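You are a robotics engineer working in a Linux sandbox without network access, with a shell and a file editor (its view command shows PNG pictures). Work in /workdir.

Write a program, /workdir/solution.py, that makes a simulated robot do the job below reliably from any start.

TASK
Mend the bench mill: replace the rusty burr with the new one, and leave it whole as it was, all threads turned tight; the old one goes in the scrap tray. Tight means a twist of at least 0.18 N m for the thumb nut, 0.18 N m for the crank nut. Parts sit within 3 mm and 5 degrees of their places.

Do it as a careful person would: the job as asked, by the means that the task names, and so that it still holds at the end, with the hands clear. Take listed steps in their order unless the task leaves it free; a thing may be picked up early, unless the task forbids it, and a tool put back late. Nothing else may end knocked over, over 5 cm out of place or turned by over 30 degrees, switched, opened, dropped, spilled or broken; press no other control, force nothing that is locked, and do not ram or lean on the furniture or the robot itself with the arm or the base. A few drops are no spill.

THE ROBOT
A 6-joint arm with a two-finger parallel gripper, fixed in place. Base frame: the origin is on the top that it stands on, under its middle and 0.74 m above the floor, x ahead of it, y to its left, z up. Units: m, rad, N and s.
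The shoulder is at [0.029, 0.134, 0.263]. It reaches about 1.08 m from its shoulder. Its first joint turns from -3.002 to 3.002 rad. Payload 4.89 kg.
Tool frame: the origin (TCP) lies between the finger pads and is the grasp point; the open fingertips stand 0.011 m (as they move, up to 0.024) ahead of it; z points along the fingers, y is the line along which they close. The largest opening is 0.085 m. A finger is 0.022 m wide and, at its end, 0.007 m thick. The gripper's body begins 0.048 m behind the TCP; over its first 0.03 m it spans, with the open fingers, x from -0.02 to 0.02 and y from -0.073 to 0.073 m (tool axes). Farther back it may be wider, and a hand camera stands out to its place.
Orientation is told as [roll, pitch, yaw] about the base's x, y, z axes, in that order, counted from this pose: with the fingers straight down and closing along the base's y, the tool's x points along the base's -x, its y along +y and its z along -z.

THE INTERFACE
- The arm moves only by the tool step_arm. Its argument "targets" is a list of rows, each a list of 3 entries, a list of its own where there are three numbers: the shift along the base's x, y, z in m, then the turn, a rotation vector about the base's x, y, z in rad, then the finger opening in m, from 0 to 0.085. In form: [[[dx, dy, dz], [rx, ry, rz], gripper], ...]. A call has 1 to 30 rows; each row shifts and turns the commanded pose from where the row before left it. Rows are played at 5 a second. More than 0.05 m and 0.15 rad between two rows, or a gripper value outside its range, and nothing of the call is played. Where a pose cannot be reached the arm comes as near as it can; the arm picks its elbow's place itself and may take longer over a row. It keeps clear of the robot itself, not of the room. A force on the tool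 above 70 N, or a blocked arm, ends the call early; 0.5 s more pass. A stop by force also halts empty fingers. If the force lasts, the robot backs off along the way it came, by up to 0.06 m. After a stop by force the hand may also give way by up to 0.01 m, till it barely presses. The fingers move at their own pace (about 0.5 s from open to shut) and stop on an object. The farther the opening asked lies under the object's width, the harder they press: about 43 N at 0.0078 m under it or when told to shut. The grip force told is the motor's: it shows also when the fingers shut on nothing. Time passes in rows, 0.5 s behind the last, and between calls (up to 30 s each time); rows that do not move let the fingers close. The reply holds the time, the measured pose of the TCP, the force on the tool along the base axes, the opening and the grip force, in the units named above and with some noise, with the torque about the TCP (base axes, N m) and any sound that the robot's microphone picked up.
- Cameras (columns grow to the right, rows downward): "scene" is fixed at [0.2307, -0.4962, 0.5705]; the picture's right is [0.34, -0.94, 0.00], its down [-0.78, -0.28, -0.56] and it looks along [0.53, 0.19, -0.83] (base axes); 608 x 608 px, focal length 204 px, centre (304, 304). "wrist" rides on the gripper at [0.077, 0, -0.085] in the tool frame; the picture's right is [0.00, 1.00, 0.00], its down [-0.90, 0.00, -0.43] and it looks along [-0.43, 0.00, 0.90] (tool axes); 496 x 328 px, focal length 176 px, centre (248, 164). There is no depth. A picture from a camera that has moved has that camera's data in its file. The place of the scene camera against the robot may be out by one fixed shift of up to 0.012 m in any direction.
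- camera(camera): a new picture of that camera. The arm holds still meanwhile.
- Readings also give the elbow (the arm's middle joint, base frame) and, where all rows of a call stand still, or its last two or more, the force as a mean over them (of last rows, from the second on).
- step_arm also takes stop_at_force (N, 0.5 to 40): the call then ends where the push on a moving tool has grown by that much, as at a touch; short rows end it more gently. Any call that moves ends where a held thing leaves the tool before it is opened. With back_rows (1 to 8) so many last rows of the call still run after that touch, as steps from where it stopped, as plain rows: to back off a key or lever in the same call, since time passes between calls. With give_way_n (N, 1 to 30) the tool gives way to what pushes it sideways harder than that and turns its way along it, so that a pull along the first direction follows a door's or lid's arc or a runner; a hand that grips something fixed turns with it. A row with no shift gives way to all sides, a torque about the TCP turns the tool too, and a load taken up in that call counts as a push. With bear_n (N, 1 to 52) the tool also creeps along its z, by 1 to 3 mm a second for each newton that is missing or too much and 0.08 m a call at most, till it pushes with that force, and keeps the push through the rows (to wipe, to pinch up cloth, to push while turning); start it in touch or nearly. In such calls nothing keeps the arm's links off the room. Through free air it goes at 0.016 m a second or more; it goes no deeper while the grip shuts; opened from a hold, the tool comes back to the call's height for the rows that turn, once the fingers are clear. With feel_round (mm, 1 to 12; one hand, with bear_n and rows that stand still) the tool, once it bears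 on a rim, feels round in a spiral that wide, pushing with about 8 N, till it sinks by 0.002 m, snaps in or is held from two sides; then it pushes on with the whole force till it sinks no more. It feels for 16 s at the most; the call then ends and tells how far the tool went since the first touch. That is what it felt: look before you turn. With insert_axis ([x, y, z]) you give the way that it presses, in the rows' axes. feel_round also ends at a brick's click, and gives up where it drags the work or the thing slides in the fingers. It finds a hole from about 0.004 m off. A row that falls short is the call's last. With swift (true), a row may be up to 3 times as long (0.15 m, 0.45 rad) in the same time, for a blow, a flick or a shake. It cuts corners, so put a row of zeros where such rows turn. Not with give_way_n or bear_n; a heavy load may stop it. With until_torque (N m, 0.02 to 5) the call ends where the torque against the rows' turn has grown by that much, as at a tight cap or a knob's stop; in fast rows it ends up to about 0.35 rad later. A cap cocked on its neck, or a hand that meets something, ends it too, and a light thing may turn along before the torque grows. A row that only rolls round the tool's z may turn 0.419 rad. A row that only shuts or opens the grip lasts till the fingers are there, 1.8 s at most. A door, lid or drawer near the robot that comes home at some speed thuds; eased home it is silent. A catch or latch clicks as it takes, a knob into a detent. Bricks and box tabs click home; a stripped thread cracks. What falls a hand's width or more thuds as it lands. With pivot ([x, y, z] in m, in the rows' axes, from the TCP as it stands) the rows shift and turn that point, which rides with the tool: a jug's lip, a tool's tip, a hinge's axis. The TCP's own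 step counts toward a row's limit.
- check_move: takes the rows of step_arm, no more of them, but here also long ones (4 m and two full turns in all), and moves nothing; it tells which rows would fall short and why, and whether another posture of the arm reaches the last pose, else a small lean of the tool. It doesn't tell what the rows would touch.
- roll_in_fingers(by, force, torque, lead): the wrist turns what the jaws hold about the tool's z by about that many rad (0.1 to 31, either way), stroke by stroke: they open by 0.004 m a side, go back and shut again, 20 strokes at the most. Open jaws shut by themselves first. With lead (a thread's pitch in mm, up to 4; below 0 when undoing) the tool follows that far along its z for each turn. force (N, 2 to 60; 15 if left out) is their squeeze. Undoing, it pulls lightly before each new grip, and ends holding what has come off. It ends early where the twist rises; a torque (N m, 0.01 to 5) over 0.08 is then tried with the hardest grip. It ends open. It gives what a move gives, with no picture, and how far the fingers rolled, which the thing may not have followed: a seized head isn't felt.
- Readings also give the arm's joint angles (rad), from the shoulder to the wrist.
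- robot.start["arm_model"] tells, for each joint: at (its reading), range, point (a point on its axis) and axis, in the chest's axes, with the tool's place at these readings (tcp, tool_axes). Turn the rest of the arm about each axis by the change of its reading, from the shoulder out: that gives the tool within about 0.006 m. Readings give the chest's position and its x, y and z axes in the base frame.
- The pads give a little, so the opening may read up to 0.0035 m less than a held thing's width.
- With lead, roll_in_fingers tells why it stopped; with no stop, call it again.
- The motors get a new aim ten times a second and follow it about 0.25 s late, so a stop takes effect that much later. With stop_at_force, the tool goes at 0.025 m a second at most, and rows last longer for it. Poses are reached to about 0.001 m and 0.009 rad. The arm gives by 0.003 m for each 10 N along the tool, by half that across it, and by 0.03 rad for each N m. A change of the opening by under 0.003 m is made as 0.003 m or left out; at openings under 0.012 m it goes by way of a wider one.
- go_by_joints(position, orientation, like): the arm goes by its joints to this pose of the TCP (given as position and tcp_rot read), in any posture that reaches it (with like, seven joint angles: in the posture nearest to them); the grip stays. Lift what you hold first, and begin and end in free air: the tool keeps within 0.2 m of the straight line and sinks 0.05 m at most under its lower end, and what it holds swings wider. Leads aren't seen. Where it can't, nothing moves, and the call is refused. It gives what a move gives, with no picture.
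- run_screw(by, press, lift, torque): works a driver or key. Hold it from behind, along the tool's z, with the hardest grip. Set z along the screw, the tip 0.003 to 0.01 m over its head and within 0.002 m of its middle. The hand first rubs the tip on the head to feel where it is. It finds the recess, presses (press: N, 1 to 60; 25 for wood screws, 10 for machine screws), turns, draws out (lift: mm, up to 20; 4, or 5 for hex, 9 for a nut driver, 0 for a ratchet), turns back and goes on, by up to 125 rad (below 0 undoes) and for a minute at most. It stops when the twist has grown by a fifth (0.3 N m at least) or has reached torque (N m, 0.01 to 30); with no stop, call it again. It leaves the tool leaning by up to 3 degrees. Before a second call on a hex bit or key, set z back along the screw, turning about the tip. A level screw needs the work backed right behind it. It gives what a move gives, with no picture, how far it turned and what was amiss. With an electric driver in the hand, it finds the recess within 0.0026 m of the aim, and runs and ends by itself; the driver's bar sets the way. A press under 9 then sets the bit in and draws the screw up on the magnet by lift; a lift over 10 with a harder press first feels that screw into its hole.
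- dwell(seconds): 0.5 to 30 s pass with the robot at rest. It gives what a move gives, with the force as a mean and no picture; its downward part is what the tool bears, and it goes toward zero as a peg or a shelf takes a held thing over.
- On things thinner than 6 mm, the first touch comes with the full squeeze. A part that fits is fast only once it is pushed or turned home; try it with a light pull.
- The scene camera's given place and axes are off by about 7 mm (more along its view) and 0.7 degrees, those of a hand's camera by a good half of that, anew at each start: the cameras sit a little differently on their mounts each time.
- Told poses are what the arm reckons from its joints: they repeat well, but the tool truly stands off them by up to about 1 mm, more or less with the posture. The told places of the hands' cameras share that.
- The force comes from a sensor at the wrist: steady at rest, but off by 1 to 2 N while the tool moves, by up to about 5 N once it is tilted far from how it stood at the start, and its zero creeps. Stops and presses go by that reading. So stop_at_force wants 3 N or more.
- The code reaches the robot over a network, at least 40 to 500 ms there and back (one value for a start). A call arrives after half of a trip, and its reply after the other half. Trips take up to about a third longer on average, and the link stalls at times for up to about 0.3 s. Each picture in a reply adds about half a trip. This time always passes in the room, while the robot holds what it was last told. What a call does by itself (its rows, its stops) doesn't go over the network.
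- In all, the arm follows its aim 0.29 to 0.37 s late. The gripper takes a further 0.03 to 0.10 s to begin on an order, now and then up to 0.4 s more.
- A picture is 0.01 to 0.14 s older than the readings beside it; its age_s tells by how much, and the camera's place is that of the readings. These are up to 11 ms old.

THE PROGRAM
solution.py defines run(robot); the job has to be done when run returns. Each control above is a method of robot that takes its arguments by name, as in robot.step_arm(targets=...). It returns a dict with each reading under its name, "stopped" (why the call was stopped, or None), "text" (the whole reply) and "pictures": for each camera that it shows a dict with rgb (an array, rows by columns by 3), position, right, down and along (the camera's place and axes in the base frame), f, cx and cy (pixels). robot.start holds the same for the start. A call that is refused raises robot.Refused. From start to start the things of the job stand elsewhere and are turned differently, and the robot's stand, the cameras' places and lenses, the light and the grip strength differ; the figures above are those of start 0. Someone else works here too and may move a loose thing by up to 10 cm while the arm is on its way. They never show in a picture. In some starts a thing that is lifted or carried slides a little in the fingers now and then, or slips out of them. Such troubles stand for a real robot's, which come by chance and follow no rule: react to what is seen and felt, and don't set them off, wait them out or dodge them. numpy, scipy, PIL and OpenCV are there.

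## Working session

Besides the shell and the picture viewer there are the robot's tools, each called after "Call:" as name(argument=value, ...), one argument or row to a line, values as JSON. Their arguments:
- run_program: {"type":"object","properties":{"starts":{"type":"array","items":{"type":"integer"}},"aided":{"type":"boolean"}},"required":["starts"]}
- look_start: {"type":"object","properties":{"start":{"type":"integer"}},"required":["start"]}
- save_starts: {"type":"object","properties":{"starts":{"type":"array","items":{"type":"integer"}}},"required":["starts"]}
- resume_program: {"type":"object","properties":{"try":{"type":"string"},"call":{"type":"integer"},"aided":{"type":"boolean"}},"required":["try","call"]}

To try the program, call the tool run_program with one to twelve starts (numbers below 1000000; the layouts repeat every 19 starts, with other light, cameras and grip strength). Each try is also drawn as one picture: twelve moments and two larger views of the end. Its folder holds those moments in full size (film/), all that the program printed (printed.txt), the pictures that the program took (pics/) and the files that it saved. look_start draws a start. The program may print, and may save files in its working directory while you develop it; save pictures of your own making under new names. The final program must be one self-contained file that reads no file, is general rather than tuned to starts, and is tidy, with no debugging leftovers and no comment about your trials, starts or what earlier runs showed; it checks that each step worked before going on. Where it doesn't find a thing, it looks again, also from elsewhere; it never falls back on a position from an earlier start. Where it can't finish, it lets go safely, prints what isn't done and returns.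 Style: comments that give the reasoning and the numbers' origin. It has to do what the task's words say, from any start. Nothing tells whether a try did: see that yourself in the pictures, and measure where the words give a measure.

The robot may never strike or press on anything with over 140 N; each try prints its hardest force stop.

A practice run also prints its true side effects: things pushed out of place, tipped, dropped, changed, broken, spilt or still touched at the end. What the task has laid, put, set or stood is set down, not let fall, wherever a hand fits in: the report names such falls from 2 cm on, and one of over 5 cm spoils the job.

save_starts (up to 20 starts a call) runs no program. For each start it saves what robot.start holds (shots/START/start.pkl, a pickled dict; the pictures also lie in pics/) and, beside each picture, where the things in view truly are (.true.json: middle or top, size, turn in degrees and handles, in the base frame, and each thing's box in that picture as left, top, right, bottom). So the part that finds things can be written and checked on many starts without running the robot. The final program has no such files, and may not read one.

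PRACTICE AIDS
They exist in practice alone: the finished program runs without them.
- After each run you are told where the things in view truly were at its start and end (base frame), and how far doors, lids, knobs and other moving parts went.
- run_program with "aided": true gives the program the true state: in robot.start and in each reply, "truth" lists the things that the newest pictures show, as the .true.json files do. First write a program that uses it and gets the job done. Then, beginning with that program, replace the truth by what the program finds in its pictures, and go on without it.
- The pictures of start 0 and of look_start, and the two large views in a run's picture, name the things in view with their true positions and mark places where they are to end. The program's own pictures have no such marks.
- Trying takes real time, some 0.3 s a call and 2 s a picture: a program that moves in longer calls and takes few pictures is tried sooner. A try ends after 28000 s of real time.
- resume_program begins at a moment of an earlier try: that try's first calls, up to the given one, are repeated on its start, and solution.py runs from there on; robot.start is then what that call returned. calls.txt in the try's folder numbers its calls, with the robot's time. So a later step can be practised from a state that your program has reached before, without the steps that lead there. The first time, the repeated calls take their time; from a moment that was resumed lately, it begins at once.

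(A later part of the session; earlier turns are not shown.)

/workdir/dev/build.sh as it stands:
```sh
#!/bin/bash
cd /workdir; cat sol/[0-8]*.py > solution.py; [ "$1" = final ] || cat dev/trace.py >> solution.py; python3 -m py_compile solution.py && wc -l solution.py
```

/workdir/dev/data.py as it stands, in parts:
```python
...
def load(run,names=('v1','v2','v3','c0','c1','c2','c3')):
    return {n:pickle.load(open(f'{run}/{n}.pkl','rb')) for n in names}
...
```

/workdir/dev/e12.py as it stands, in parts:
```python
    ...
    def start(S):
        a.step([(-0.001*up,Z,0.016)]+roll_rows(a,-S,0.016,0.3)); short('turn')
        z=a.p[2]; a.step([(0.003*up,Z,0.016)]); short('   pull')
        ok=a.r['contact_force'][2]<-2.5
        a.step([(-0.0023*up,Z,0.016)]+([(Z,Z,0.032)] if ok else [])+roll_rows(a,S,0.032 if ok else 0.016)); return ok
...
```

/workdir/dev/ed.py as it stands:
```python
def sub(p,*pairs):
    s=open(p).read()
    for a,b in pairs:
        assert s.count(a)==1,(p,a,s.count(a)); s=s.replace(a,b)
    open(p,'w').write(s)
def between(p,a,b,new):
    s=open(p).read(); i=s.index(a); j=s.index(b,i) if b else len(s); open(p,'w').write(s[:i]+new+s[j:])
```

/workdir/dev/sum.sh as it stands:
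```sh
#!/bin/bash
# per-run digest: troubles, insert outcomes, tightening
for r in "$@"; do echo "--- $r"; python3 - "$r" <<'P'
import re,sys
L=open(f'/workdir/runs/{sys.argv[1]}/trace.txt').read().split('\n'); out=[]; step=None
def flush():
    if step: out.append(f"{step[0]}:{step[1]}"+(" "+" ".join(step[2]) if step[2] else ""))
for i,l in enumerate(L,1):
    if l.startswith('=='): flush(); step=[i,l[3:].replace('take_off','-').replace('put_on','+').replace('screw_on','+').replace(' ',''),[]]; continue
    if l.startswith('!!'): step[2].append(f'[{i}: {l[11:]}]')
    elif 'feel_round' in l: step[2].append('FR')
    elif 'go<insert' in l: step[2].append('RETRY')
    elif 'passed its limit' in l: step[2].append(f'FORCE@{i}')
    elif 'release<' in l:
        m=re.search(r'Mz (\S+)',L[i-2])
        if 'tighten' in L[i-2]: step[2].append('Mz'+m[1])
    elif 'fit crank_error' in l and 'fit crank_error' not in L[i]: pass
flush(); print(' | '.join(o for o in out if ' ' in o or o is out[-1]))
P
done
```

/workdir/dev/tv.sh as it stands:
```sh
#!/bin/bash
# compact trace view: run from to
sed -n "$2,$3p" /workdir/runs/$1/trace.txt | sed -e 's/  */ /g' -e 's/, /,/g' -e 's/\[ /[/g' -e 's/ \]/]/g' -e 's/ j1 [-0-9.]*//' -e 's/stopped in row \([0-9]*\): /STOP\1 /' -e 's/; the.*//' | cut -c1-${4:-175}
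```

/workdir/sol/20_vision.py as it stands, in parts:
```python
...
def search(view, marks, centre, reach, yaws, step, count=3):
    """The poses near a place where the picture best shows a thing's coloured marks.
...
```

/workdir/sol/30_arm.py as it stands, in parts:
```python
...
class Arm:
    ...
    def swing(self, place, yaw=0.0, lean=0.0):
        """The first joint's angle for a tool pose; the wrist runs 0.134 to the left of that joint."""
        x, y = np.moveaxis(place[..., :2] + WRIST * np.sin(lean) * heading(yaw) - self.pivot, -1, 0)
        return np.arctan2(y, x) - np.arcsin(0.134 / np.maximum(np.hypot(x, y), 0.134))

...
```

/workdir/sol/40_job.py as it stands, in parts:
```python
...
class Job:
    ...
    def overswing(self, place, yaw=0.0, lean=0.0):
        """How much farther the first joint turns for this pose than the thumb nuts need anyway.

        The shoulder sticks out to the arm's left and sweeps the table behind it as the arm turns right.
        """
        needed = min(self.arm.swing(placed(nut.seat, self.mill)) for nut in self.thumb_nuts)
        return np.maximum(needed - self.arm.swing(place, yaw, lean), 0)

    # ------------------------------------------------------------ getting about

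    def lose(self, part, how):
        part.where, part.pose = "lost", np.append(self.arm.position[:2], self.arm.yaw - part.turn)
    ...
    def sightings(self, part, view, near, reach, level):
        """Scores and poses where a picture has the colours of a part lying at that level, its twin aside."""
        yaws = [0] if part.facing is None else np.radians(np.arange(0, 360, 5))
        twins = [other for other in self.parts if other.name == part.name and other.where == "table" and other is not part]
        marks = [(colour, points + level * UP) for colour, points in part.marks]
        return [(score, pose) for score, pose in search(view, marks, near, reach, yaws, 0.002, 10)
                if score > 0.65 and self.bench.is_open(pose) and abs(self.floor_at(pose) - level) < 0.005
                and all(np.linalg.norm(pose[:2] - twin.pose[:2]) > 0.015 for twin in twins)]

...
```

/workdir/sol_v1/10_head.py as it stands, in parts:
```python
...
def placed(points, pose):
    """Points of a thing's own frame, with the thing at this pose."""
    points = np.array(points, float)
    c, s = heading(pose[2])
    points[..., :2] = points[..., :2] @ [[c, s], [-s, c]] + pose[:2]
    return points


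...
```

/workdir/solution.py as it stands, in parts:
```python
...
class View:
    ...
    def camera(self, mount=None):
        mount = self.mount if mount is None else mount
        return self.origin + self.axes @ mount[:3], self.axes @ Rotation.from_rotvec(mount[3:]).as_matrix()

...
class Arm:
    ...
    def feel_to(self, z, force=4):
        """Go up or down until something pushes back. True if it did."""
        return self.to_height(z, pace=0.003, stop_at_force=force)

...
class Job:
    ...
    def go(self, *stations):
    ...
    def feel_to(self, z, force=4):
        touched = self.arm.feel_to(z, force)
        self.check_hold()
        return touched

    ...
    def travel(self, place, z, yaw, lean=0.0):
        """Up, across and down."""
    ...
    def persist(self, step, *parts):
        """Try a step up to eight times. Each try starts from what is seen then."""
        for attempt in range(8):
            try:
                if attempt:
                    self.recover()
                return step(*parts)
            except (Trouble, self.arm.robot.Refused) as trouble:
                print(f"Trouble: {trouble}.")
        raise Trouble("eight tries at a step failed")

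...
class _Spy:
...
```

View /workdir/runs/028_start8/film.png

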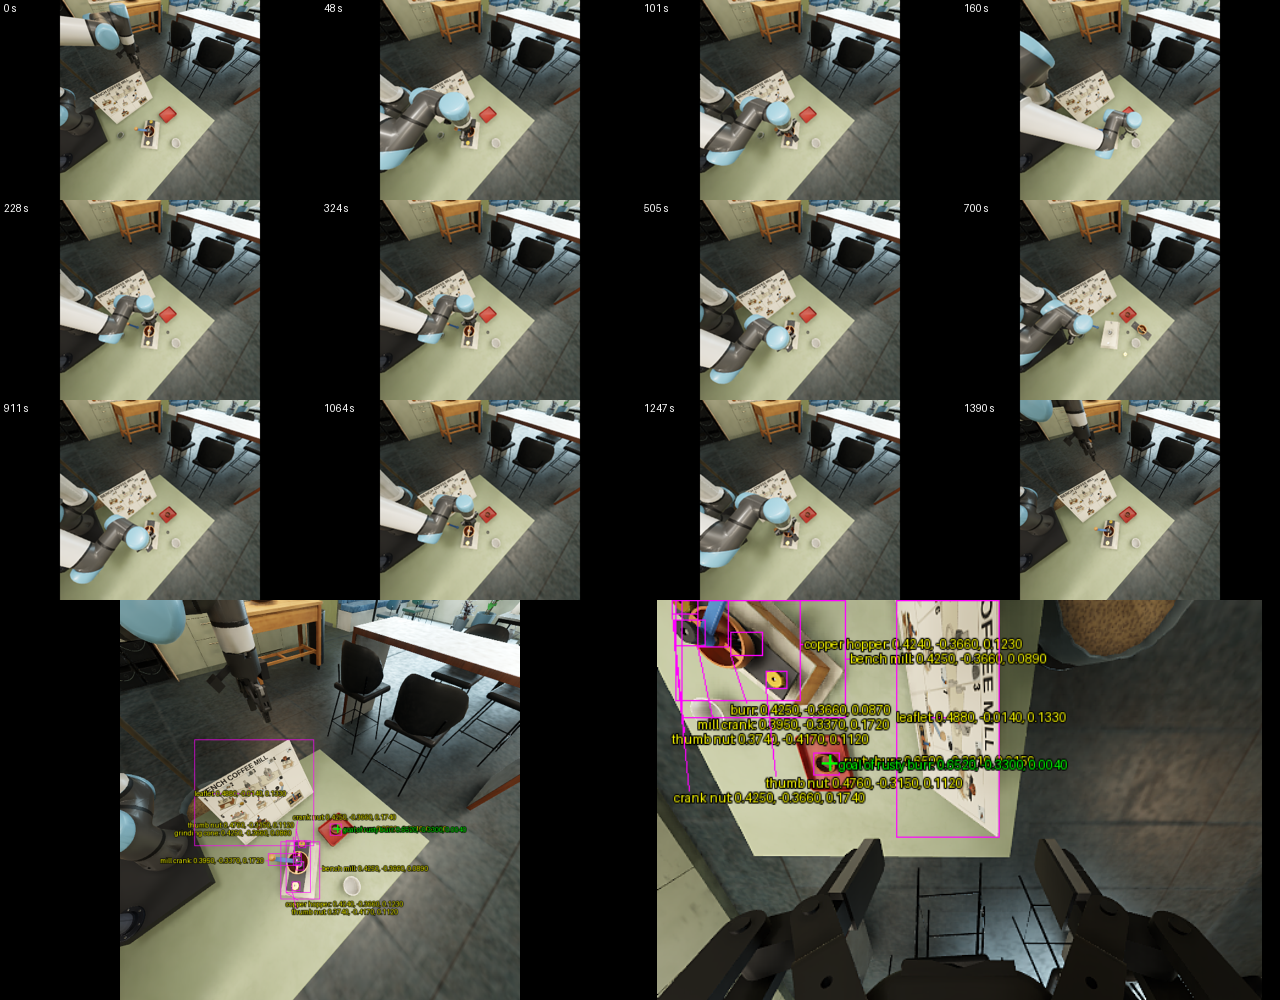

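```bash
cd /workdir; dev/sum.sh 028_start106 028_start8; grep -o "('leaflet'[^)]*)" runs/028_start8/trace.txt | uniq | head -20; grep -n "leaflet" runs/028_start8/trace.txt | cut -c1-60; python3 - <<'P'
import json,glob
for s in (0,7,8,15):
    for f in glob.glob(f'/workdir/shots/{s}/pics/*scene*.true.json'):
        d=json.load(open(f)); d=d['things'] if isinstance(d,dict) else d
        print(s,[(o['name'],o.get('centre'),o.get('size'),o.get('yaw')) for o in d if o['name'] in('leaflet','bench mill')])
P
```

```text
--- 028_start106
287:+newburr [305: the new burr slipped out of the fingers] | 362:+hopper [380: the hopper slipped out of the fingers] | 449:+thumbnut Mz0.33 | 549:+thumbnut [572: the thumb nut slipped out of the fingers] Mz0.32 | 1573:+cranknut Mz0.29 | 1648:withdraw
--- 028_start8
328:+hopper FR | 359:+thumbnut FR Mz0.3 | 454:+thumbnut FR Mz0.31 | 587:+cranknut Mz0.29 | 676:withdraw
('leaflet', [0.444, 0.002, 0.133], 3.0, 0)
('leaflet', [0.455, -0.002, 0.133], 4.0, 0)
('leaflet', [0.465, -0.006, 0.133], 4.0, 0)
('leaflet', [0.473, -0.008, 0.133], 4.0, 0)
('leaflet', [0.477, -0.012, 0.133], 5.0, 0)
('leaflet', [0.488, -0.014, 0.133], 5.0, 0)
3:#2 PIC survey<persist ('bench mill', [0.426, -0.368, 0.089
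14:#7 PIC survey<persist ('leaflet', [0.455, -0.002, 0.133],
21:#12 PIC survey<persist ('white grounds cup', [0.537, -0.5
92:#56 PIC hover<take_off ('mill crank', [0.394, -0.338, 0.1
176:#138 PIC hover<take_off ('bench mill', [0.426, -0.367, 0
246:#207 PIC hover<take_off ('bench mill', [0.425, -0.367, 0
0 [('bench mill', [0.435, -0.452, 0.089], [0.208, 0.132, 0.178], -5.0)]
7 [('bench mill', [0.436, -0.41, 0.089], [0.208, 0.132, 0.178], 5.0), ('leaflet', [0.43, -0.104, 0.133], [0.42, 0.193, 0.265], 14.0)]
8 [('bench mill', [0.426, -0.368, 0.089], [0.208, 0.132, 0.178], 45.0), ('leaflet', [0.444, 0.002, 0.133], [0.42, 0.193, 0.265], 3.0)]
15 [('bench mill', [0.321, -0.345, 0.089], [0.208, 0.132, 0.178], 22.0)]
```

```bash
cd /workdir; python3 - <<'P'
import re,pickle
L=open('runs/028_start8/trace.txt').read().split('\n'); m=9
for i,l in enumerate(L,1):
    g=re.search(r' j1 (\S+)',l)
    if l.startswith('=='): print(i,l)
    if g and float(g[1])<m-0.003: m=float(g[1]); print('   ',i,l[:140],m)
    if 'leaflet' in l: print('   ',i,re.search(r"\('leaflet'[^)]*\)",l)[0])
d=pickle.load(open('shots/8/start.pkl','rb')); 
for k,v in d['arm_model'].items(): print(k,v)
print(d['chest position'] if 'chest position' in d else d.keys())
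P
grep -n "hopper" runs/028_start106/trace.txt | cut -c1-260 | head -30; grep -n "wrap" sol_v1/40_job.py | head -20
```

```text
1 == survey
    2 #1 3.9 go<travel [579.7   0.2 450.2] [0.0, 0.0, 0.0] F [-0.2, 0.4, -0.1] Mz 0.0 w 0.0851 j1 -0.26     -0.26
    3 ('leaflet', [0.444, 0.002, 0.133], 3.0, 0)
    8 #3 11.8 go<travel [ 465.5 -312.4  449.7] [-0.002, 0.0, -0.649] F [0.2, 0.6, 0.2] Mz 0.01 w 0.0851 j1 -0.92     -0.92
    9 #4 13.9 go<travel [ 457.6 -335.   449.9] [-0.001, 0.0, -0.698] F [0.0, -0.1, 0.3] Mz 0.01 w 0.0851 j1 -0.96     -0.96
    14 ('leaflet', [0.455, -0.002, 0.133], 4.0, 0)
    16 #9 29.2 go<travel [ 425.8 -367.5  449.9] [-0.002, -0.003, -3.131] F [0.1, -0.1, 0.7] Mz 0.02 w 0.0851 j1 -1.049     -1.049
    21 ('leaflet', [0.465, -0.006, 0.133], 4.0, 0)
53 == take_off crank nut
90 == take_off crank
    92 ('leaflet', [0.473, -0.008, 0.133], 4.0, 0)
103 == take_off thumb nut
173 == take_off thumb nut
    175 #137 408.3 go<travel [ 375.2 -419.7  249.5] [-0.002, 0.002, -2.349] F [-0.5, 0.0, 0.1] Mz 0.02 w 0.0851 j1 -1.185     -1.185
    176 ('leaflet', [0.477, -0.012, 0.133], 5.0, 0)
    240 #202 597.0 go<travel [ 426.2 -547.7   71.3] [0.003, 0.003, -1.71] F [-0.5, 0.4, -0.2] Mz 0.03 w 0.0256 j1 -1.189     -1.189
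244 == take_off hopper
    246 ('leaflet', [0.488, -0.014, 0.133], 5.0, 0)
266 == scrap rusty burr
294 == put_on new burr
328 == put_on hopper
359 == screw_on thumb nut
454 == screw_on thumb nut
557 == put_on crank
587 == screw_on crank nut
662 == crank_error
672 == scrap rusty burr
676 == withdraw
at [-0.1597, 0.13753, 0.0, 1.66155, 1.79961, 1.57027, -0.1604]
range [[-2.96706, 2.96706], [-1.65806, 1.95477], [0.0, 0.0], [0.03491, 2.86234], [-1.15192, 4.76475], [-2.96706, 2.96706], [-3.05433, 3.05433]]
point [[0.06, 0.0, 0.0], [0.0819, 0.1362, 0.0], [0.0819, 0.1362, 0.0], [0.1186, -0.0023, 0.421], [0.4956, -0.0631, 0.3324], [0.5158, 0.0623, 0.3324], [0.6146, 0.0465, 0.2324]]
axis [[0.0, 0.0, 1.0], [0.159, 0.9873, 0.0], [0.0, 0.0, 0.0], [0.159, 0.9873, 0.0], [-0.159, -0.9873, 0.0], [-0.9873, 0.159, -0.0007], [0.0008, 0.0005, -1.0]]
slides [False, False, False, False, False, False, False]
tcp [0.6147, 0.0465, 0.0904]
tool_axes [[-1.0, -0.0008, -0.0008], [-0.0008, 1.0, 0.0005], [0.0008, 0.0005, -1.0]]
[-0.0, 0.0, 0.2629]
3:#2 PIC survey<persist ('bench mill', [0.468, -0.348, 0.089], 13.0, 0) ('burr', [0.268, -0.341, 0.011], 102.0, 0) ('copper hopper', [0.468, -0.348, 0.123], 13.0, 0) ('mill crank', [0.459, -0.307, 0.173], 103.0, 0) ('thumb nut', [0.398, -0.365, 0.112], 13.0, 0
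168:#137 PIC hover<take_off ('bench mill', [0.469, -0.348, 0.089], 14.0, 0) ('grinding cone', [0.469, -0.348, 0.086], 14.0, 0) ('copper hopper', [0.469, -0.348, 0.123], 14.0, 0) ('thumb nut', [0.399, -0.365, 0.112], 14.0, 0) ('thumb nut', [0.629, -0.268, 0.008
236:== take_off hopper
238:#206 PIC hover<take_off ('bench mill', [0.468, -0.347, 0.089], 14.0, 0) ('grinding cone', [0.468, -0.347, 0.086], 14.0, 0) ('copper hopper', [0.468, -0.347, 0.123], 13.0, 0) ('thumb nut', [0.548, -0.508, 0.008], 7.0, 0) ('rusty burr', [0.468, -0.347, 0.087
261:#324 PIC look_at<lookouts ('copper hopper', [0.428, -0.568, 0.025], -68.0, 0)
362:== put_on hopper
380:!! TROUBLE the hopper slipped out of the fingers
385:#394 PIC look_at<lookouts ('copper hopper', [0.434, -0.567, 0.025], -68.0, 0)
436:#411 PIC see_between_fingers<put_on ('copper hopper', [0.468, -0.346, 0.219], -166.0, 0)
451:#418 PIC hover<screw_on ('copper hopper', [0.469, -0.347, 0.123], -166.0, 0)
551:#502 PIC hover<screw_on ('bench mill', [0.468, -0.347, 0.089], 13.0, 0) ('grinding cone', [0.468, -0.347, 0.086], 13.0, 0) ('copper hopper', [0.468, -0.347, 0.123], -166.0, 0) ('thumb nut', [0.398, -0.364, 0.112], -33.0, 0)
1542:#678 PIC hover<put_on ('bench mill', [0.468, -0.346, 0.089], 14.0, 0) ('grinding cone', [0.468, -0.346, 0.086], 14.0, 0) ('burr', [0.468, -0.346, 0.087], -40.0, 0) ('copper hopper', [0.468, -0.346, 0.123], -166.0, 0) ('thumb nut', [0.398, -0.363, 0.112], 
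14:    return np.append(placed(pose[:2] - frame[:2], (0, 0, -frame[2])), wrap(pose[2] - frame[2]))
19:    return np.linalg.norm(a[:2] - b[:2]) + 0.07 * abs(wrap(a[2] - b[2]))
145:                pose[2] = self.mill[2] + wrap(pose[2] - self.mill[2], np.pi)
207:                pose[2] = part.pose[2] + wrap(pose[2] - part.pose[2], np.pi)
336:                change = wrap(pose[2] + part.facing - yaw, np.pi)
574:        yaw += wrap(arm.rotation.as_euler("xyz")[2] - arm.yaw) + wrap(goal[2] - seen[2])
599:        return wrap(pose[2] - self.crank.mill[2])
```

```bash
cd /workdir; dev/build.sh && cat >> solution.py <<'P'

def _leaf(s):
    t=s.arm.robot.r.camera(camera='scene').get('truth') or []; t=t['things'] if isinstance(t,dict) else t
    return [(o['centre'],o['yaw']) for o in t if o['name']=='leaflet']
def run(robot):
    s=Job(_Spy(robot)); a=s.arm
    for p in [(0.58,0,0.45),(0.426,-0.368,0.45),(0.426,-0.368,0.25),(0.426,-0.368,0.19),(0.375,-0.419,0.25),(0.375,-0.419,0.13),(0.375,-0.419,0.25),
              (0.55,-0.5,0.25),(0.55,-0.5,0.1),(0.55,-0.5,0.25),(0.47,-0.55,0.25),(0.47,-0.55,0.08),(0.47,-0.55,0.25),(0.426,-0.548,0.25),(0.426,-0.548,0.03),(0.426,-0.548,0.3)]:
        s.go((np.array(p),-0.785,0.0)) if p[2]>0.2 else (s.go((np.array([p[0],p[1],0.25]),-0.785,0.0)),a.feel_to(p[2]))
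        print(p,a.position,a.now['joint angles'][:2],_leaf(s))
    s.travel(a.pivot+[0.52,0],0.45,0.0)
P
```

```text
1434 solution.py
```

Call:
run_program(
  starts=[8],
  aided=true,
)

```text
start 8: the program ran to its end; ended at 108 s after 44 calls; force stops 0; side effects: none; picture: runs/029_start8/film.png
truly, at the start (base frame, m): bench mill middle [0.426, -0.368, 0.089], turned 45.0 degrees; grinding cone middle [0.426, -0.367, 0.086], turned 45.0 degrees; burr middle [0.228, -0.217, 0.011], turned 166.0 degrees; copper hopper middle [0.426, -0.367, 0.123], turned 45.0 degrees; mill crank middle [0.396, -0.338, 0.172], turned 135.0 degrees; thumb nut middle [0.375, -0.419, 0.112], turned 45.0 degrees; thumb nut middle [0.477, -0.316, 0.112], turned 45.0 degrees; crank nut middle [0.426, -0.368, 0.174], turned 45.0 degrees; burr scrap top [0.652, -0.33, 0.004], turned 0.0 degrees; leaflet middle [0.444, 0.002, 0.133], turned 3.0 degrees
truly, at the end (base frame, m): bench mill middle [0.426, -0.368, 0.089], turned 45.0 degrees; grinding cone middle [0.426, -0.367, 0.086], turned 45.0 degrees; burr middle [0.228, -0.217, 0.011], turned 166.0 degrees; copper hopper middle [0.426, -0.367, 0.123], turned 45.0 degrees; mill crank middle [0.396, -0.338, 0.172], turned 135.0 degrees; thumb nut middle [0.375, -0.419, 0.112], turned 45.0 degrees; thumb nut middle [0.477, -0.316, 0.112], turned 45.0 degrees; crank nut middle [0.426, -0.368, 0.174], turned 45.0 degrees; rusty burr middle [0.426, -0.367, 0.087], turned 45.0 degrees; burr scrap top [0.652, -0.33, 0.004], turned 0.0 degrees; leaflet middle [0.487, -0.02, 0.133], turned 6.0 degrees
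(0.58, 0, 0.45) [ 0.5802 -0.0006  0.45  ] [-0.262, 0.023] [([0.444, 0.002, 0.133], 3.0)]
(0.426, -0.368, 0.45) [ 0.4256 -0.3682  0.4497] [-1.052, 0.021] []
(0.426, -0.368, 0.25) [ 0.4261 -0.368   0.2498] [-1.051, 0.14] [([0.465, -0.006, 0.133], 4.0)]
(0.426, -0.368, 0.19) [ 0.4257 -0.3683  0.1898] [-1.051, 0.225] [([0.466, -0.007, 0.133], 4.0)]
(0.375, -0.419, 0.25) [ 0.3753 -0.4189  0.2498] [-1.185, 0.152] [([0.474, -0.017, 0.133], 6.0)]
(0.375, -0.419, 0.13) [ 0.3745 -0.4194  0.1522] [-1.189, 0.302] [([0.475, -0.018, 0.133], 6.0)]
(0.375, -0.419, 0.25) [ 0.3751 -0.4182  0.2499] [-1.182, 0.152] [([0.475, -0.018, 0.133], 6.0)]
(0.55, -0.5, 0.25) [ 0.5503 -0.4994  0.2503] [-0.984, 0.545] []
(0.55, -0.5, 0.1) [ 0.5501 -0.4994  0.1002] [-0.986, 0.716] []
(0.55, -0.5, 0.25) [ 0.5504 -0.4996  0.25  ] [-0.986, 0.543] []
(0.47, -0.55, 0.25) [ 0.4707 -0.5493  0.2503] [-1.124, 0.51] []
(0.47, -0.55, 0.08) [ 0.4704 -0.5493  0.0806] [-1.124, 0.719] []
(0.47, -0.55, 0.25) [ 0.4705 -0.5497  0.2501] [-1.124, 0.511] []
(0.426, -0.548, 0.25) [ 0.4269 -0.5478  0.2502] [-1.183, 0.45] []
(0.426, -0.548, 0.03) [ 0.4263 -0.5478  0.0308] [-1.183, 0.757] []
(0.426, -0.548, 0.3) [ 0.4262 -0.5478  0.3006] [-1.183, 0.41] []
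```

```bash
cd /workdir; python3 - <<'P'
exec(open('dev/ed.py').read())
sub('sol/40_job.py',
('''        The shoulder sticks out to the arm's left and sweeps the table behind it as the arm turns right.
        """
        needed = min(self.arm.swing(placed(nut.seat, self.mill)) for nut in self.thumb_nuts)
        return np.maximum(needed - self.arm.swing(place, yaw, lean), 0)
''','''        The shoulder sticks out to the arm's left and sweeps the table behind it as the arm turns right.
        Reaching out past the mill tips the upper arm forward, which counts like 1 rad of turn for each m.
        """
        arm = self.arm
        needed = min(arm.swing(placed(nut.seat, self.mill)) for nut in self.thumb_nuts)
        beyond = np.linalg.norm(place[..., :2] - arm.pivot, axis=-1) - np.linalg.norm(self.mill[:2] - arm.pivot)
        return np.maximum(needed - arm.swing(place, yaw, lean) + np.maximum(beyond, 0), 0)
'''),
('''        yaws = [0] if part.facing is None else np.radians(np.arange(0, 360, 5))
        twins''','''        half = 90 if part is self.hopper else 180       # its ends look alike, so it keeps the nearer yaw
        yaws = [0] if part.facing is None else part.pose[2] + np.radians(np.arange(-half, half, 5))
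        twins'''))
P
dev/tv.sh 028_start106 572 1500 150 | grep -v "fit best_fit\|fit <" | head -90
```

```text
!! TROUBLE the thumb nut slipped out of the fingers
#515 1055.7 recover<persist [629.5 -267.7 181.6] [-0.002,0.003,1.62] F [0.3,-0.1,-0.7] Mz 0.01 w 0.0288 
#516 1058.5 feel_to<feel_to [629.4 -267.5 211.5] [-0.002,0.003,1.62] F [-0.6,0.2,-1.0] Mz 0.0 w 0.0288 stop_at_force 
#517 1059.5 go<go_height [629.1 -267.4 249.5] [-0.002,0.003,1.62] F [-0.4,-0.3,-0.4] Mz -0.01 w 0.0288 
#518 1066.4 go<travel [667.5 -185.6 299.8] [-0.005,-0.004,-2.009] F [-0.8,-0.2,-0.2] Mz 0.0 w 0.0851 
#519 1067.8 go<travel [667.5 -185.7 299.8] [-0.005,-0.004,-2.007] F [-0.4,-0.1,-0.2] Mz 0.0 w 0.0851 
#520 PIC look_at<lookouts ('thumb nut',[0.686,-0.286,0.008],98.0,180)
 search sightings<find [(0.84,[544.0,-378.0,0.0]),(0.81,[528.0,-298.0,0.0])]
 search sightings<find [(0.88,[562.0,-260.0,0.0]),(0.82,[568.0,-282.0,0.0])]
 search sightings<find [(0.78,[568.0,-248.0,0.0]),(0.75,[482.0,-366.0,0.0])]
#522 1072.3 go<travel [459.2 -390.1 203.3] [0.0,0.0,-3.112] F [0.0,0.2,0.0] Mz 0.02 w 0.0851 
#523 PIC examine<find
#524 1077.6 go<travel [459.4 -390.3 203.1] [0.002,-0.002,-1.017] F [0.1,0.1,-0.3] Mz 0.01 w 0.0851 
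#525 PIC examine<find
#526 1082.9 go<travel [459.6 -390.5 204.1] [-0.002,-0.002,1.078] F [-0.5,-0.1,0.0] Mz -0.01 w 0.0851 
#527 PIC examine<find
 search sightings<examine [(0.52,[462.0,-370.0,0.0]),(0.5,[440.0,-372.0,0.0])]
 search sightings<examine [(0.65,[448.0,-370.0,0.0]),(0.54,[472.0,-370.0,0.0])]
 search sightings<examine [(0.52,[478.0,-370.0,0.0]),(0.23,[456.0,-370.0,0.0])]
 search sightings<examine [(0.52,[462.0,-370.0,0.0]),(0.5,[440.0,-372.0,0.0])]
 search sightings<examine [(0.65,[448.0,-370.0,0.0]),(0.54,[472.0,-370.0,0.0])]
 search sightings<examine [(0.52,[478.0,-370.0,0.0]),(0.23,[456.0,-370.0,0.0])]
 search sightings<examine [(0.52,[462.0,-370.0,0.0]),(0.5,[440.0,-372.0,0.0])]
 search sightings<examine [(0.65,[448.0,-370.0,0.0]),(0.54,[472.0,-370.0,0.0])]
 search sightings<examine [(0.52,[478.0,-370.0,0.0]),(0.23,[456.0,-370.0,0.0])]
 search sightings<examine [(0.52,[462.0,-370.0,0.0]),(0.5,[440.0,-372.0,0.0])]
 search sightings<examine [(0.65,[448.0,-370.0,0.0]),(0.54,[472.0,-370.0,0.0])]
 search sightings<examine [(0.52,[478.0,-370.0,0.0]),(0.23,[456.0,-370.0,0.0])]
#528 1090.0 go<travel [663.3 -305.1 299.5] [0.004,-0.005,-2.381] F [-0.4,0.1,-0.1] Mz 0.0 w 0.0851 
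#529 1092.9 go<travel [718.3 -282.9 299.8] [0.0,-0.002,2.972] F [-0.4,-0.1,-0.1] Mz 0.0 w 0.0851 
#530 PIC look_at<lookouts
 search sightings<find [(1.0,[688.0,-284.0,0.0]),(0.83,[538.0,-368.0,0.0])]
 search sightings<find [(0.7,[448.0,-330.0,0.0]),(0.71,[568.0,-292.0,0.0])]
 search sightings<find [(0.77,[482.0,-328.0,0.0]),(0.55,[460.0,-322.0,0.0])]
#532 1097.0 go<travel [687.5 -283.3 80.1] [-0.002,-0.002,-2.716] F [-0.2,-0.1,0.2] Mz 0.0 w 0.0851 
#533 PIC examine<find
#534 1102.3 go<travel [687.5 -283.1 80.] [0.002,-0.002,-0.623] F [-0.6,-0.1,-0.5] Mz 0.02 w 0.0851 
#535 PIC examine<find
#536 1107.6 go<travel [687.2 -283.4 79.6] [0.002,-0.002,1.475] F [-1.1,-0.3,-0.1] Mz -0.01 w 0.0851 
#537 PIC examine<find
 search sightings<examine [(1.0,[686.0,-286.0,0.0]),(0.53,[708.0,-284.0,0.0])]
 search sightings<examine [(0.83,[684.0,-282.0,0.0]),(0.3,[686.0,-304.0,0.0])]
 search sightings<examine [(1.0,[686.0,-288.0,0.0]),(0.19,[708.0,-288.0,0.0])]
 fit examine<find [684.8 -284.9 0.] -> [686.79 -286.02 0.01] 0.63 [4.6 -0.7 -4.7 0.5 0.3 -0.8]
 fit examine<find [686.8 -284.9 0.] -> [686.8 -286.06 0.01] 0.65 [4.6 -0.7 -4.7 0.5 0.3 -0.8]
 fit examine<find [685.8 -283.2 0.] -> [686.78 -286.05 0.01] 0.64 [4.6 -0.7 -4.7 0.5 0.3 -0.8]
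 fit examine<find [683.8 -283.2 0.] -> [686.79 -286.02 0.] 0.64 [4.6 -0.7 -4.7 0.5 0.3 -0.8]
 fit examine<find [682.8 -284.9 0.] -> [686.78 -286.07 0.01] 0.65 [4.6 -0.7 -4.7 0.5 0.3 -0.8]
 fit examine<find [683.8 -286.7 0.] -> [686.77 -286.06 0.01] 0.64 [4.6 -0.7 -4.7 0.5 0.3 -0.8]
 fit examine<find [685.8 -286.7 0.] -> [686.81 -286.04 0.01] 0.64 [4.6 -0.7 -4.7 0.5 0.3 -0.8]
 search sightings<examine [(1.0,[686.0,-286.0,0.0]),(0.53,[708.0,-284.0,0.0])]
 search sightings<examine [(0.83,[684.0,-282.0,0.0]),(0.3,[686.0,-304.0,0.0])]
 search sightings<examine [(1.0,[686.0,-288.0,0.0]),(0.19,[708.0,-288.0,0.0])]
 fit examine<find [684.8 -284.9 0.] -> [683.71 -285.82 -1.05] 0.55 [4.6 -0.7 -4.7 0.5 0.3 -0.8]
 fit examine<find [686.8 -284.9 0.] -> [688.02 -284.56 7.65] 0.43 [4.6 -0.7 -4.7 0.5 0.3 -0.8]
 fit examine<find [685.8 -283.2 0.] -> [688.17 -284.18 5.18] 0.50 [4.6 -0.7 -4.7 0.5 0.3 -0.8]
 fit examine<find [683.8 -283.2 0.] -> [683.53 -285.78 -1.33] 0.60 [4.6 -0.7 -4.7 0.5 0.3 -0.8]
 fit examine<find [682.8 -284.9 0.] -> [683.6 -285.8 -1.16] 0.53 [4.6 -0.7 -4.7 0.5 0.3 -0.8]
 fit examine<find [683.8 -286.7 0.] -> [683.62 -285.68 -2.55] 0.55 [4.6 -0.7 -4.7 0.5 0.3 -0.8]
 fit examine<find [685.8 -286.7 0.] -> [683.71 -285.86 0.13] 0.52 [4.6 -0.7 -4.7 0.5 0.3 -0.8]
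 fit examine<find [684.8 -284.9 30.] -> [686.61 -286.81 34.17] 0.34 [4.6 -0.7 -4.7 0.5 0.3 -0.8]
 fit examine<find [686.8 -284.9 30.] -> [688.7 -284.83 30.97] 0.52 [4.6 -0.7 -4.7 0.5 0.3 -0.8]
 fit examine<find [685.8 -283.2 30.] -> [688.68 -284.86 31.08] 0.49 [4.6 -0.7 -4.7 0.5 0.3 -0.8]
 fit examine<find [683.8 -283.2 30.] -> [685.35 -283.12 47.73] 0.52 [4.6 -0.7 -4.7 0.5 0.3 -0.8]
 fit examine<find [682.8 -284.9 30.] -> [683.39 -286.61 13.18] 0.54 [4.6 -0.7 -4.7 0.5 0.3 -0.8]
 fit examine<find [683.8 -286.7 30.] -> [683.35 -286.97 20.23] 0.49 [4.6 -0.7 -4.7 0.5 0.3 -0.8]
 fit examine<find [685.8 -286.7 30.] -> [686.4 -286.93 32.75] 0.39 [4.6 -0.7 -4.7 0.5 0.3 -0.8]
 fit examine<find [684.8 -284.9 60.] -> [687.63 -284.19 77.53] 0.50 [4.6 -0.7 -4.7 0.5 0.3 -0.8]
 fit examine<find [686.8 -284.9 60.] -> [687.52 -284.31 67.31] 0.54 [4.6 -0.7 -4.7 0.5 0.3 -0.8]
 fit examine<find [685.8 -283.2 60.] -> [687.05 -284.12 74.03] 0.50 [4.6 -0.7 -4.7 0.5 0.3 -0.8]
 fit examine<find [683.8 -283.2 60.] -> [684.75 -283.63 64.92] 0.51 [4.6 -0.7 -4.7 0.5 0.3 -0.8]
 fit examine<find [682.8 -284.9 60.] -> [684.66 -283.85 68.93] 0.55 [4.6 -0.7 -4.7 0.5 0.3 -0.8]
 fit examine<find [683.8 -286.7 60.] -> [685.5 -288.78 67.14] 0.49 [4.6 -0.7 -4.7 0.5 0.3 -0.8]
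 fit examine<find [685.8 -286.7 60.] -> [685.36 -288.67 64.18] 0.48 [4.6 -0.7 -4.7 0.5 0.3 -0.8]
 fit examine<find [684.8 -284.9 90.] -> [687.4 -284.2 94.24] 0.51 [4.6 -0.7 -4.7 0.5 0.3 -0.8]
 fit examine<find [686.8 -284.9 90.] -> [688.48 -284.24 90.75] 0.57 [4.6 -0.7 -4.7 0.5 0.3 -0.8]
 fit examine<find [685.8 -283.2 90.] -> [687.58 -284.17 94.16] 0.51 [4.6 -0.7 -4.7 0.5 0.3 -0.8]
 fit examine<find [683.8 -283.2 90.] -> [684.44 -284.26 81.32] 0.53 [4.6 -0.7 -4.7 0.5 0.3 -0.8]
 fit examine<find [682.8 -284.9 90.] -> [683.9 -284.38 84.21] 0.51 [4.6 -0.7 -4.7 0.5 0.3 -0.8]
 fit examine<find [683.8 -286.7 90.] -> [683.83 -285.84 103.73] 0.40 [4.6 -0.7 -4.7 0.5 0.3 -0.8]
 fit examine<find [685.8 -286.7 90.] -> [686.99 -289.14 94.73] 0.54 [4.6 -0.7 -4.7 0.5 0.3 -0.8]
 fit examine<find [684.8 -284.9 120.] -> [685.69 -283.99 122.94] 0.43 [4.6 -0.7 -4.7 0.5 0.3 -0.8]
 fit examine<find [686.8 -284.9 120.] -> [687.19 -284.06 109.95] 0.45 [4.6 -0.7 -4.7 0.5 0.3 -0.8]
 fit examine<find [685.8 -283.2 120.] -> [686.37 -283.88 115.38] 0.50 [4.6 -0.7 -4.7 0.5 0.3 -0.8]
 fit examine<find [683.8 -283.2 120.] -> [684.85 -284.9 126.95] 0.55 [4.6 -0.7 -4.7 0.5 0.3 -0.8]
 fit examine<find [682.8 -284.9 120.] -> [684.56 -284.93 128.96] 0.54 [4.6 -0.7 -4.7 0.5 0.3 -0.8]
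 fit examine<find [683.8 -286.7 120.] -> [684.85 -285.14 126.65] 0.47 [4.6 -0.7 -4.7 0.5 0.3 -0.8]
 fit examine<find [685.8 -286.7 120.] -> [687.74 -287.94 118.76] 0.42 [4.6 -0.7 -4.7 0.5 0.3 -0.8]
 fit examine<find [684.8 -284.9 150.] -> [685.06 -285.53 152.71] 0.48 [4.6 -0.7 -4.7 0.5 0.3 -0.8]
 fit examine<find [686.8 -284.9 150.] -> [687.7 -284.96 156.84] 0.50 [4.6 -0.7 -4.7 0.5 0.3 -0.8]
```

```bash
cd /workdir; dev/build.sh && sed -i 's/for attempt in range(8):/for attempt in range(3):/' solution.py && cat dev/exp.py >> solution.py && cat >> solution.py <<'P'
_THROWS=[[(0.2,0,(0.0,-0.10)),(0.22,0,(0.055,0.035)),(0.15,0,None)],[(0.2,0,None),(0.12,0.6,None)],[(0.2,0,(0.04,0.085)),(0.2,0,(0.072,-0.04)),(0.15,0.4,None)],[(0.2,0,(-0.11,0.0)),(0.15,0,None)]]
P
python3 -m py_compile solution.py
```

```text
1438 solution.py
```

Call:
run_program(
  starts=[100,101],
  aided=true,
)

```text
start 100: the program ran to its end; ended at 2373 s after 969 calls; force stops 0; side effects: burr nut1 was dropped, not set down; burr nut0 was dropped, not set down; burr crank was dropped, not set down; picture: runs/030_start100/film.png
truly, at the start (base frame, m): bench mill middle [0.481, -0.373, 0.089], turned 24.0 degrees; grinding cone middle [0.481, -0.373, 0.086], turned 24.0 degrees; burr middle [0.175, -0.312, 0.011], turned -39.0 degrees; copper hopper middle [0.481, -0.373, 0.123], turned 24.0 degrees; mill crank middle [0.464, -0.334, 0.173], turned 114.0 degrees; thumb nut middle [0.415, -0.402, 0.112], turned 24.0 degrees; thumb nut middle [0.547, -0.344, 0.112], turned 24.0 degrees; crank nut middle [0.481, -0.373, 0.174], turned 24.0 degrees; burr scrap top [0.702, -0.38, 0.004], turned 0.0 degrees
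truly, at the end (base frame, m): bench mill middle [0.48, -0.372, 0.089], turned 24.0 degrees; grinding cone middle [0.48, -0.372, 0.086], turned 24.0 degrees; burr middle [0.175, -0.312, 0.011], turned -39.0 degrees; copper hopper middle [0.48, -0.372, 0.123], turned 24.0 degrees; mill crank middle [0.341, -0.23, 0.019], turned -62.0 degrees; thumb nut middle [0.271, -0.636, 0.008], turned 19.0 degrees; thumb nut middle [0.53, -0.438, 0.012], turned -87.0 degrees; crank nut middle [0.202, -0.089, 0.008], turned 146.0 degrees; rusty burr middle [0.48, -0.372, 0.087], turned 24.0 degrees; burr scrap top [0.702, -0.379, 0.004], turned -1.0 degrees; white grounds cup middle [0.587, -0.595, 0.019], turned -14.0 degrees; scrap tray middle [0.702, -0.379, 0.013], turned -1.0 degrees; leaflet middle [0.66, -0.078, 0.133], turned 16.0 degrees
Trouble: the arm did not get to where it was sent.
Trouble: the arm did not get to where it was sent.
Trouble: the arm did not get to where it was sent.
Trouble: the fingers met something on the way down to the crank.
Trouble: the fingers met something on the way down to the crank.
Trouble: the crank is not where the fingers shut.
Trouble: the fingers met something on the way down to the thumb nut.
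Trouble: the hand has no room at the thumb nut.
Trouble: the hand has no room at the thumb nut.
Trouble: the hand has no room at the thumb nut.
Trouble: the hand has no room at the thumb nut.
Trouble: the hand has no room at the thumb nut.
Trouble: the hand has no room at the thumb nut.

start 101: the program ran to its end; ended at 1728 s after 662 calls; force stops 0; side effects: burr nut1 was dropped, not set down; burr crank was dropped, not set down; burr nut0 was dropped, not set down; picture: runs/030_start101/film.png
truly, at the start (base frame, m): bench mill middle [0.498, -0.336, 0.089], turned -24.0 degrees; grinding cone middle [0.498, -0.336, 0.086], turned -24.0 degrees; burr middle [0.371, -0.507, 0.011], turned -25.0 degrees; copper hopper middle [0.498, -0.336, 0.123], turned -24.0 degrees; mill crank middle [0.515, -0.297, 0.172], turned 66.0 degrees; thumb nut middle [0.432, -0.307, 0.112], turned -24.0 degrees; thumb nut middle [0.564, -0.365, 0.112], turned -24.0 degrees; crank nut middle [0.498, -0.336, 0.174], turned -24.0 degrees; rusty burr middle [0.498, -0.336, 0.087], turned -24.0 degrees; burr scrap top [0.752, -0.33, 0.004], turned 0.0 degrees; leaflet middle [0.726, -0.003, 0.133], turned -2.0 degrees
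truly, at the end (base frame, m): bench mill middle [0.498, -0.336, 0.089], turned -24.0 degrees; grinding cone middle [0.498, -0.336, 0.086], turned -24.0 degrees; burr middle [0.371, -0.507, 0.011], turned -25.0 degrees; copper hopper middle [0.498, -0.336, 0.123], turned -24.0 degrees; mill crank middle [0.663, -0.282, 0.012], turned 83.0 degrees; thumb nut middle [0.358, -0.197, 0.008], turned -47.0 degrees; thumb nut middle [0.667, -0.289, 0.011], turned 117.0 degrees; crank nut middle [0.546, -0.16, 0.008], turned -141.0 degrees; rusty burr middle [0.498, -0.336, 0.087], turned -24.0 degrees; burr scrap top [0.753, -0.33, 0.004], turned 0.0 degrees; leaflet middle [0.726, -0.003, 0.133], turned -2.0 degrees; scrap tray middle [0.753, -0.33, 0.013], turned 0.0 degrees
Trouble: the crank is nowhere to be seen.
Trouble: the crank is nowhere to be seen.
Trouble: the crank is nowhere to be seen.
Trouble: the place for the thumb nut is not clear.
Trouble: the fingers met something on the way down to the thumb nut.
Trouble: the fingers met something on the way down to the thumb nut.
Trouble: the fingers met something on the way down to the thumb nut.
```

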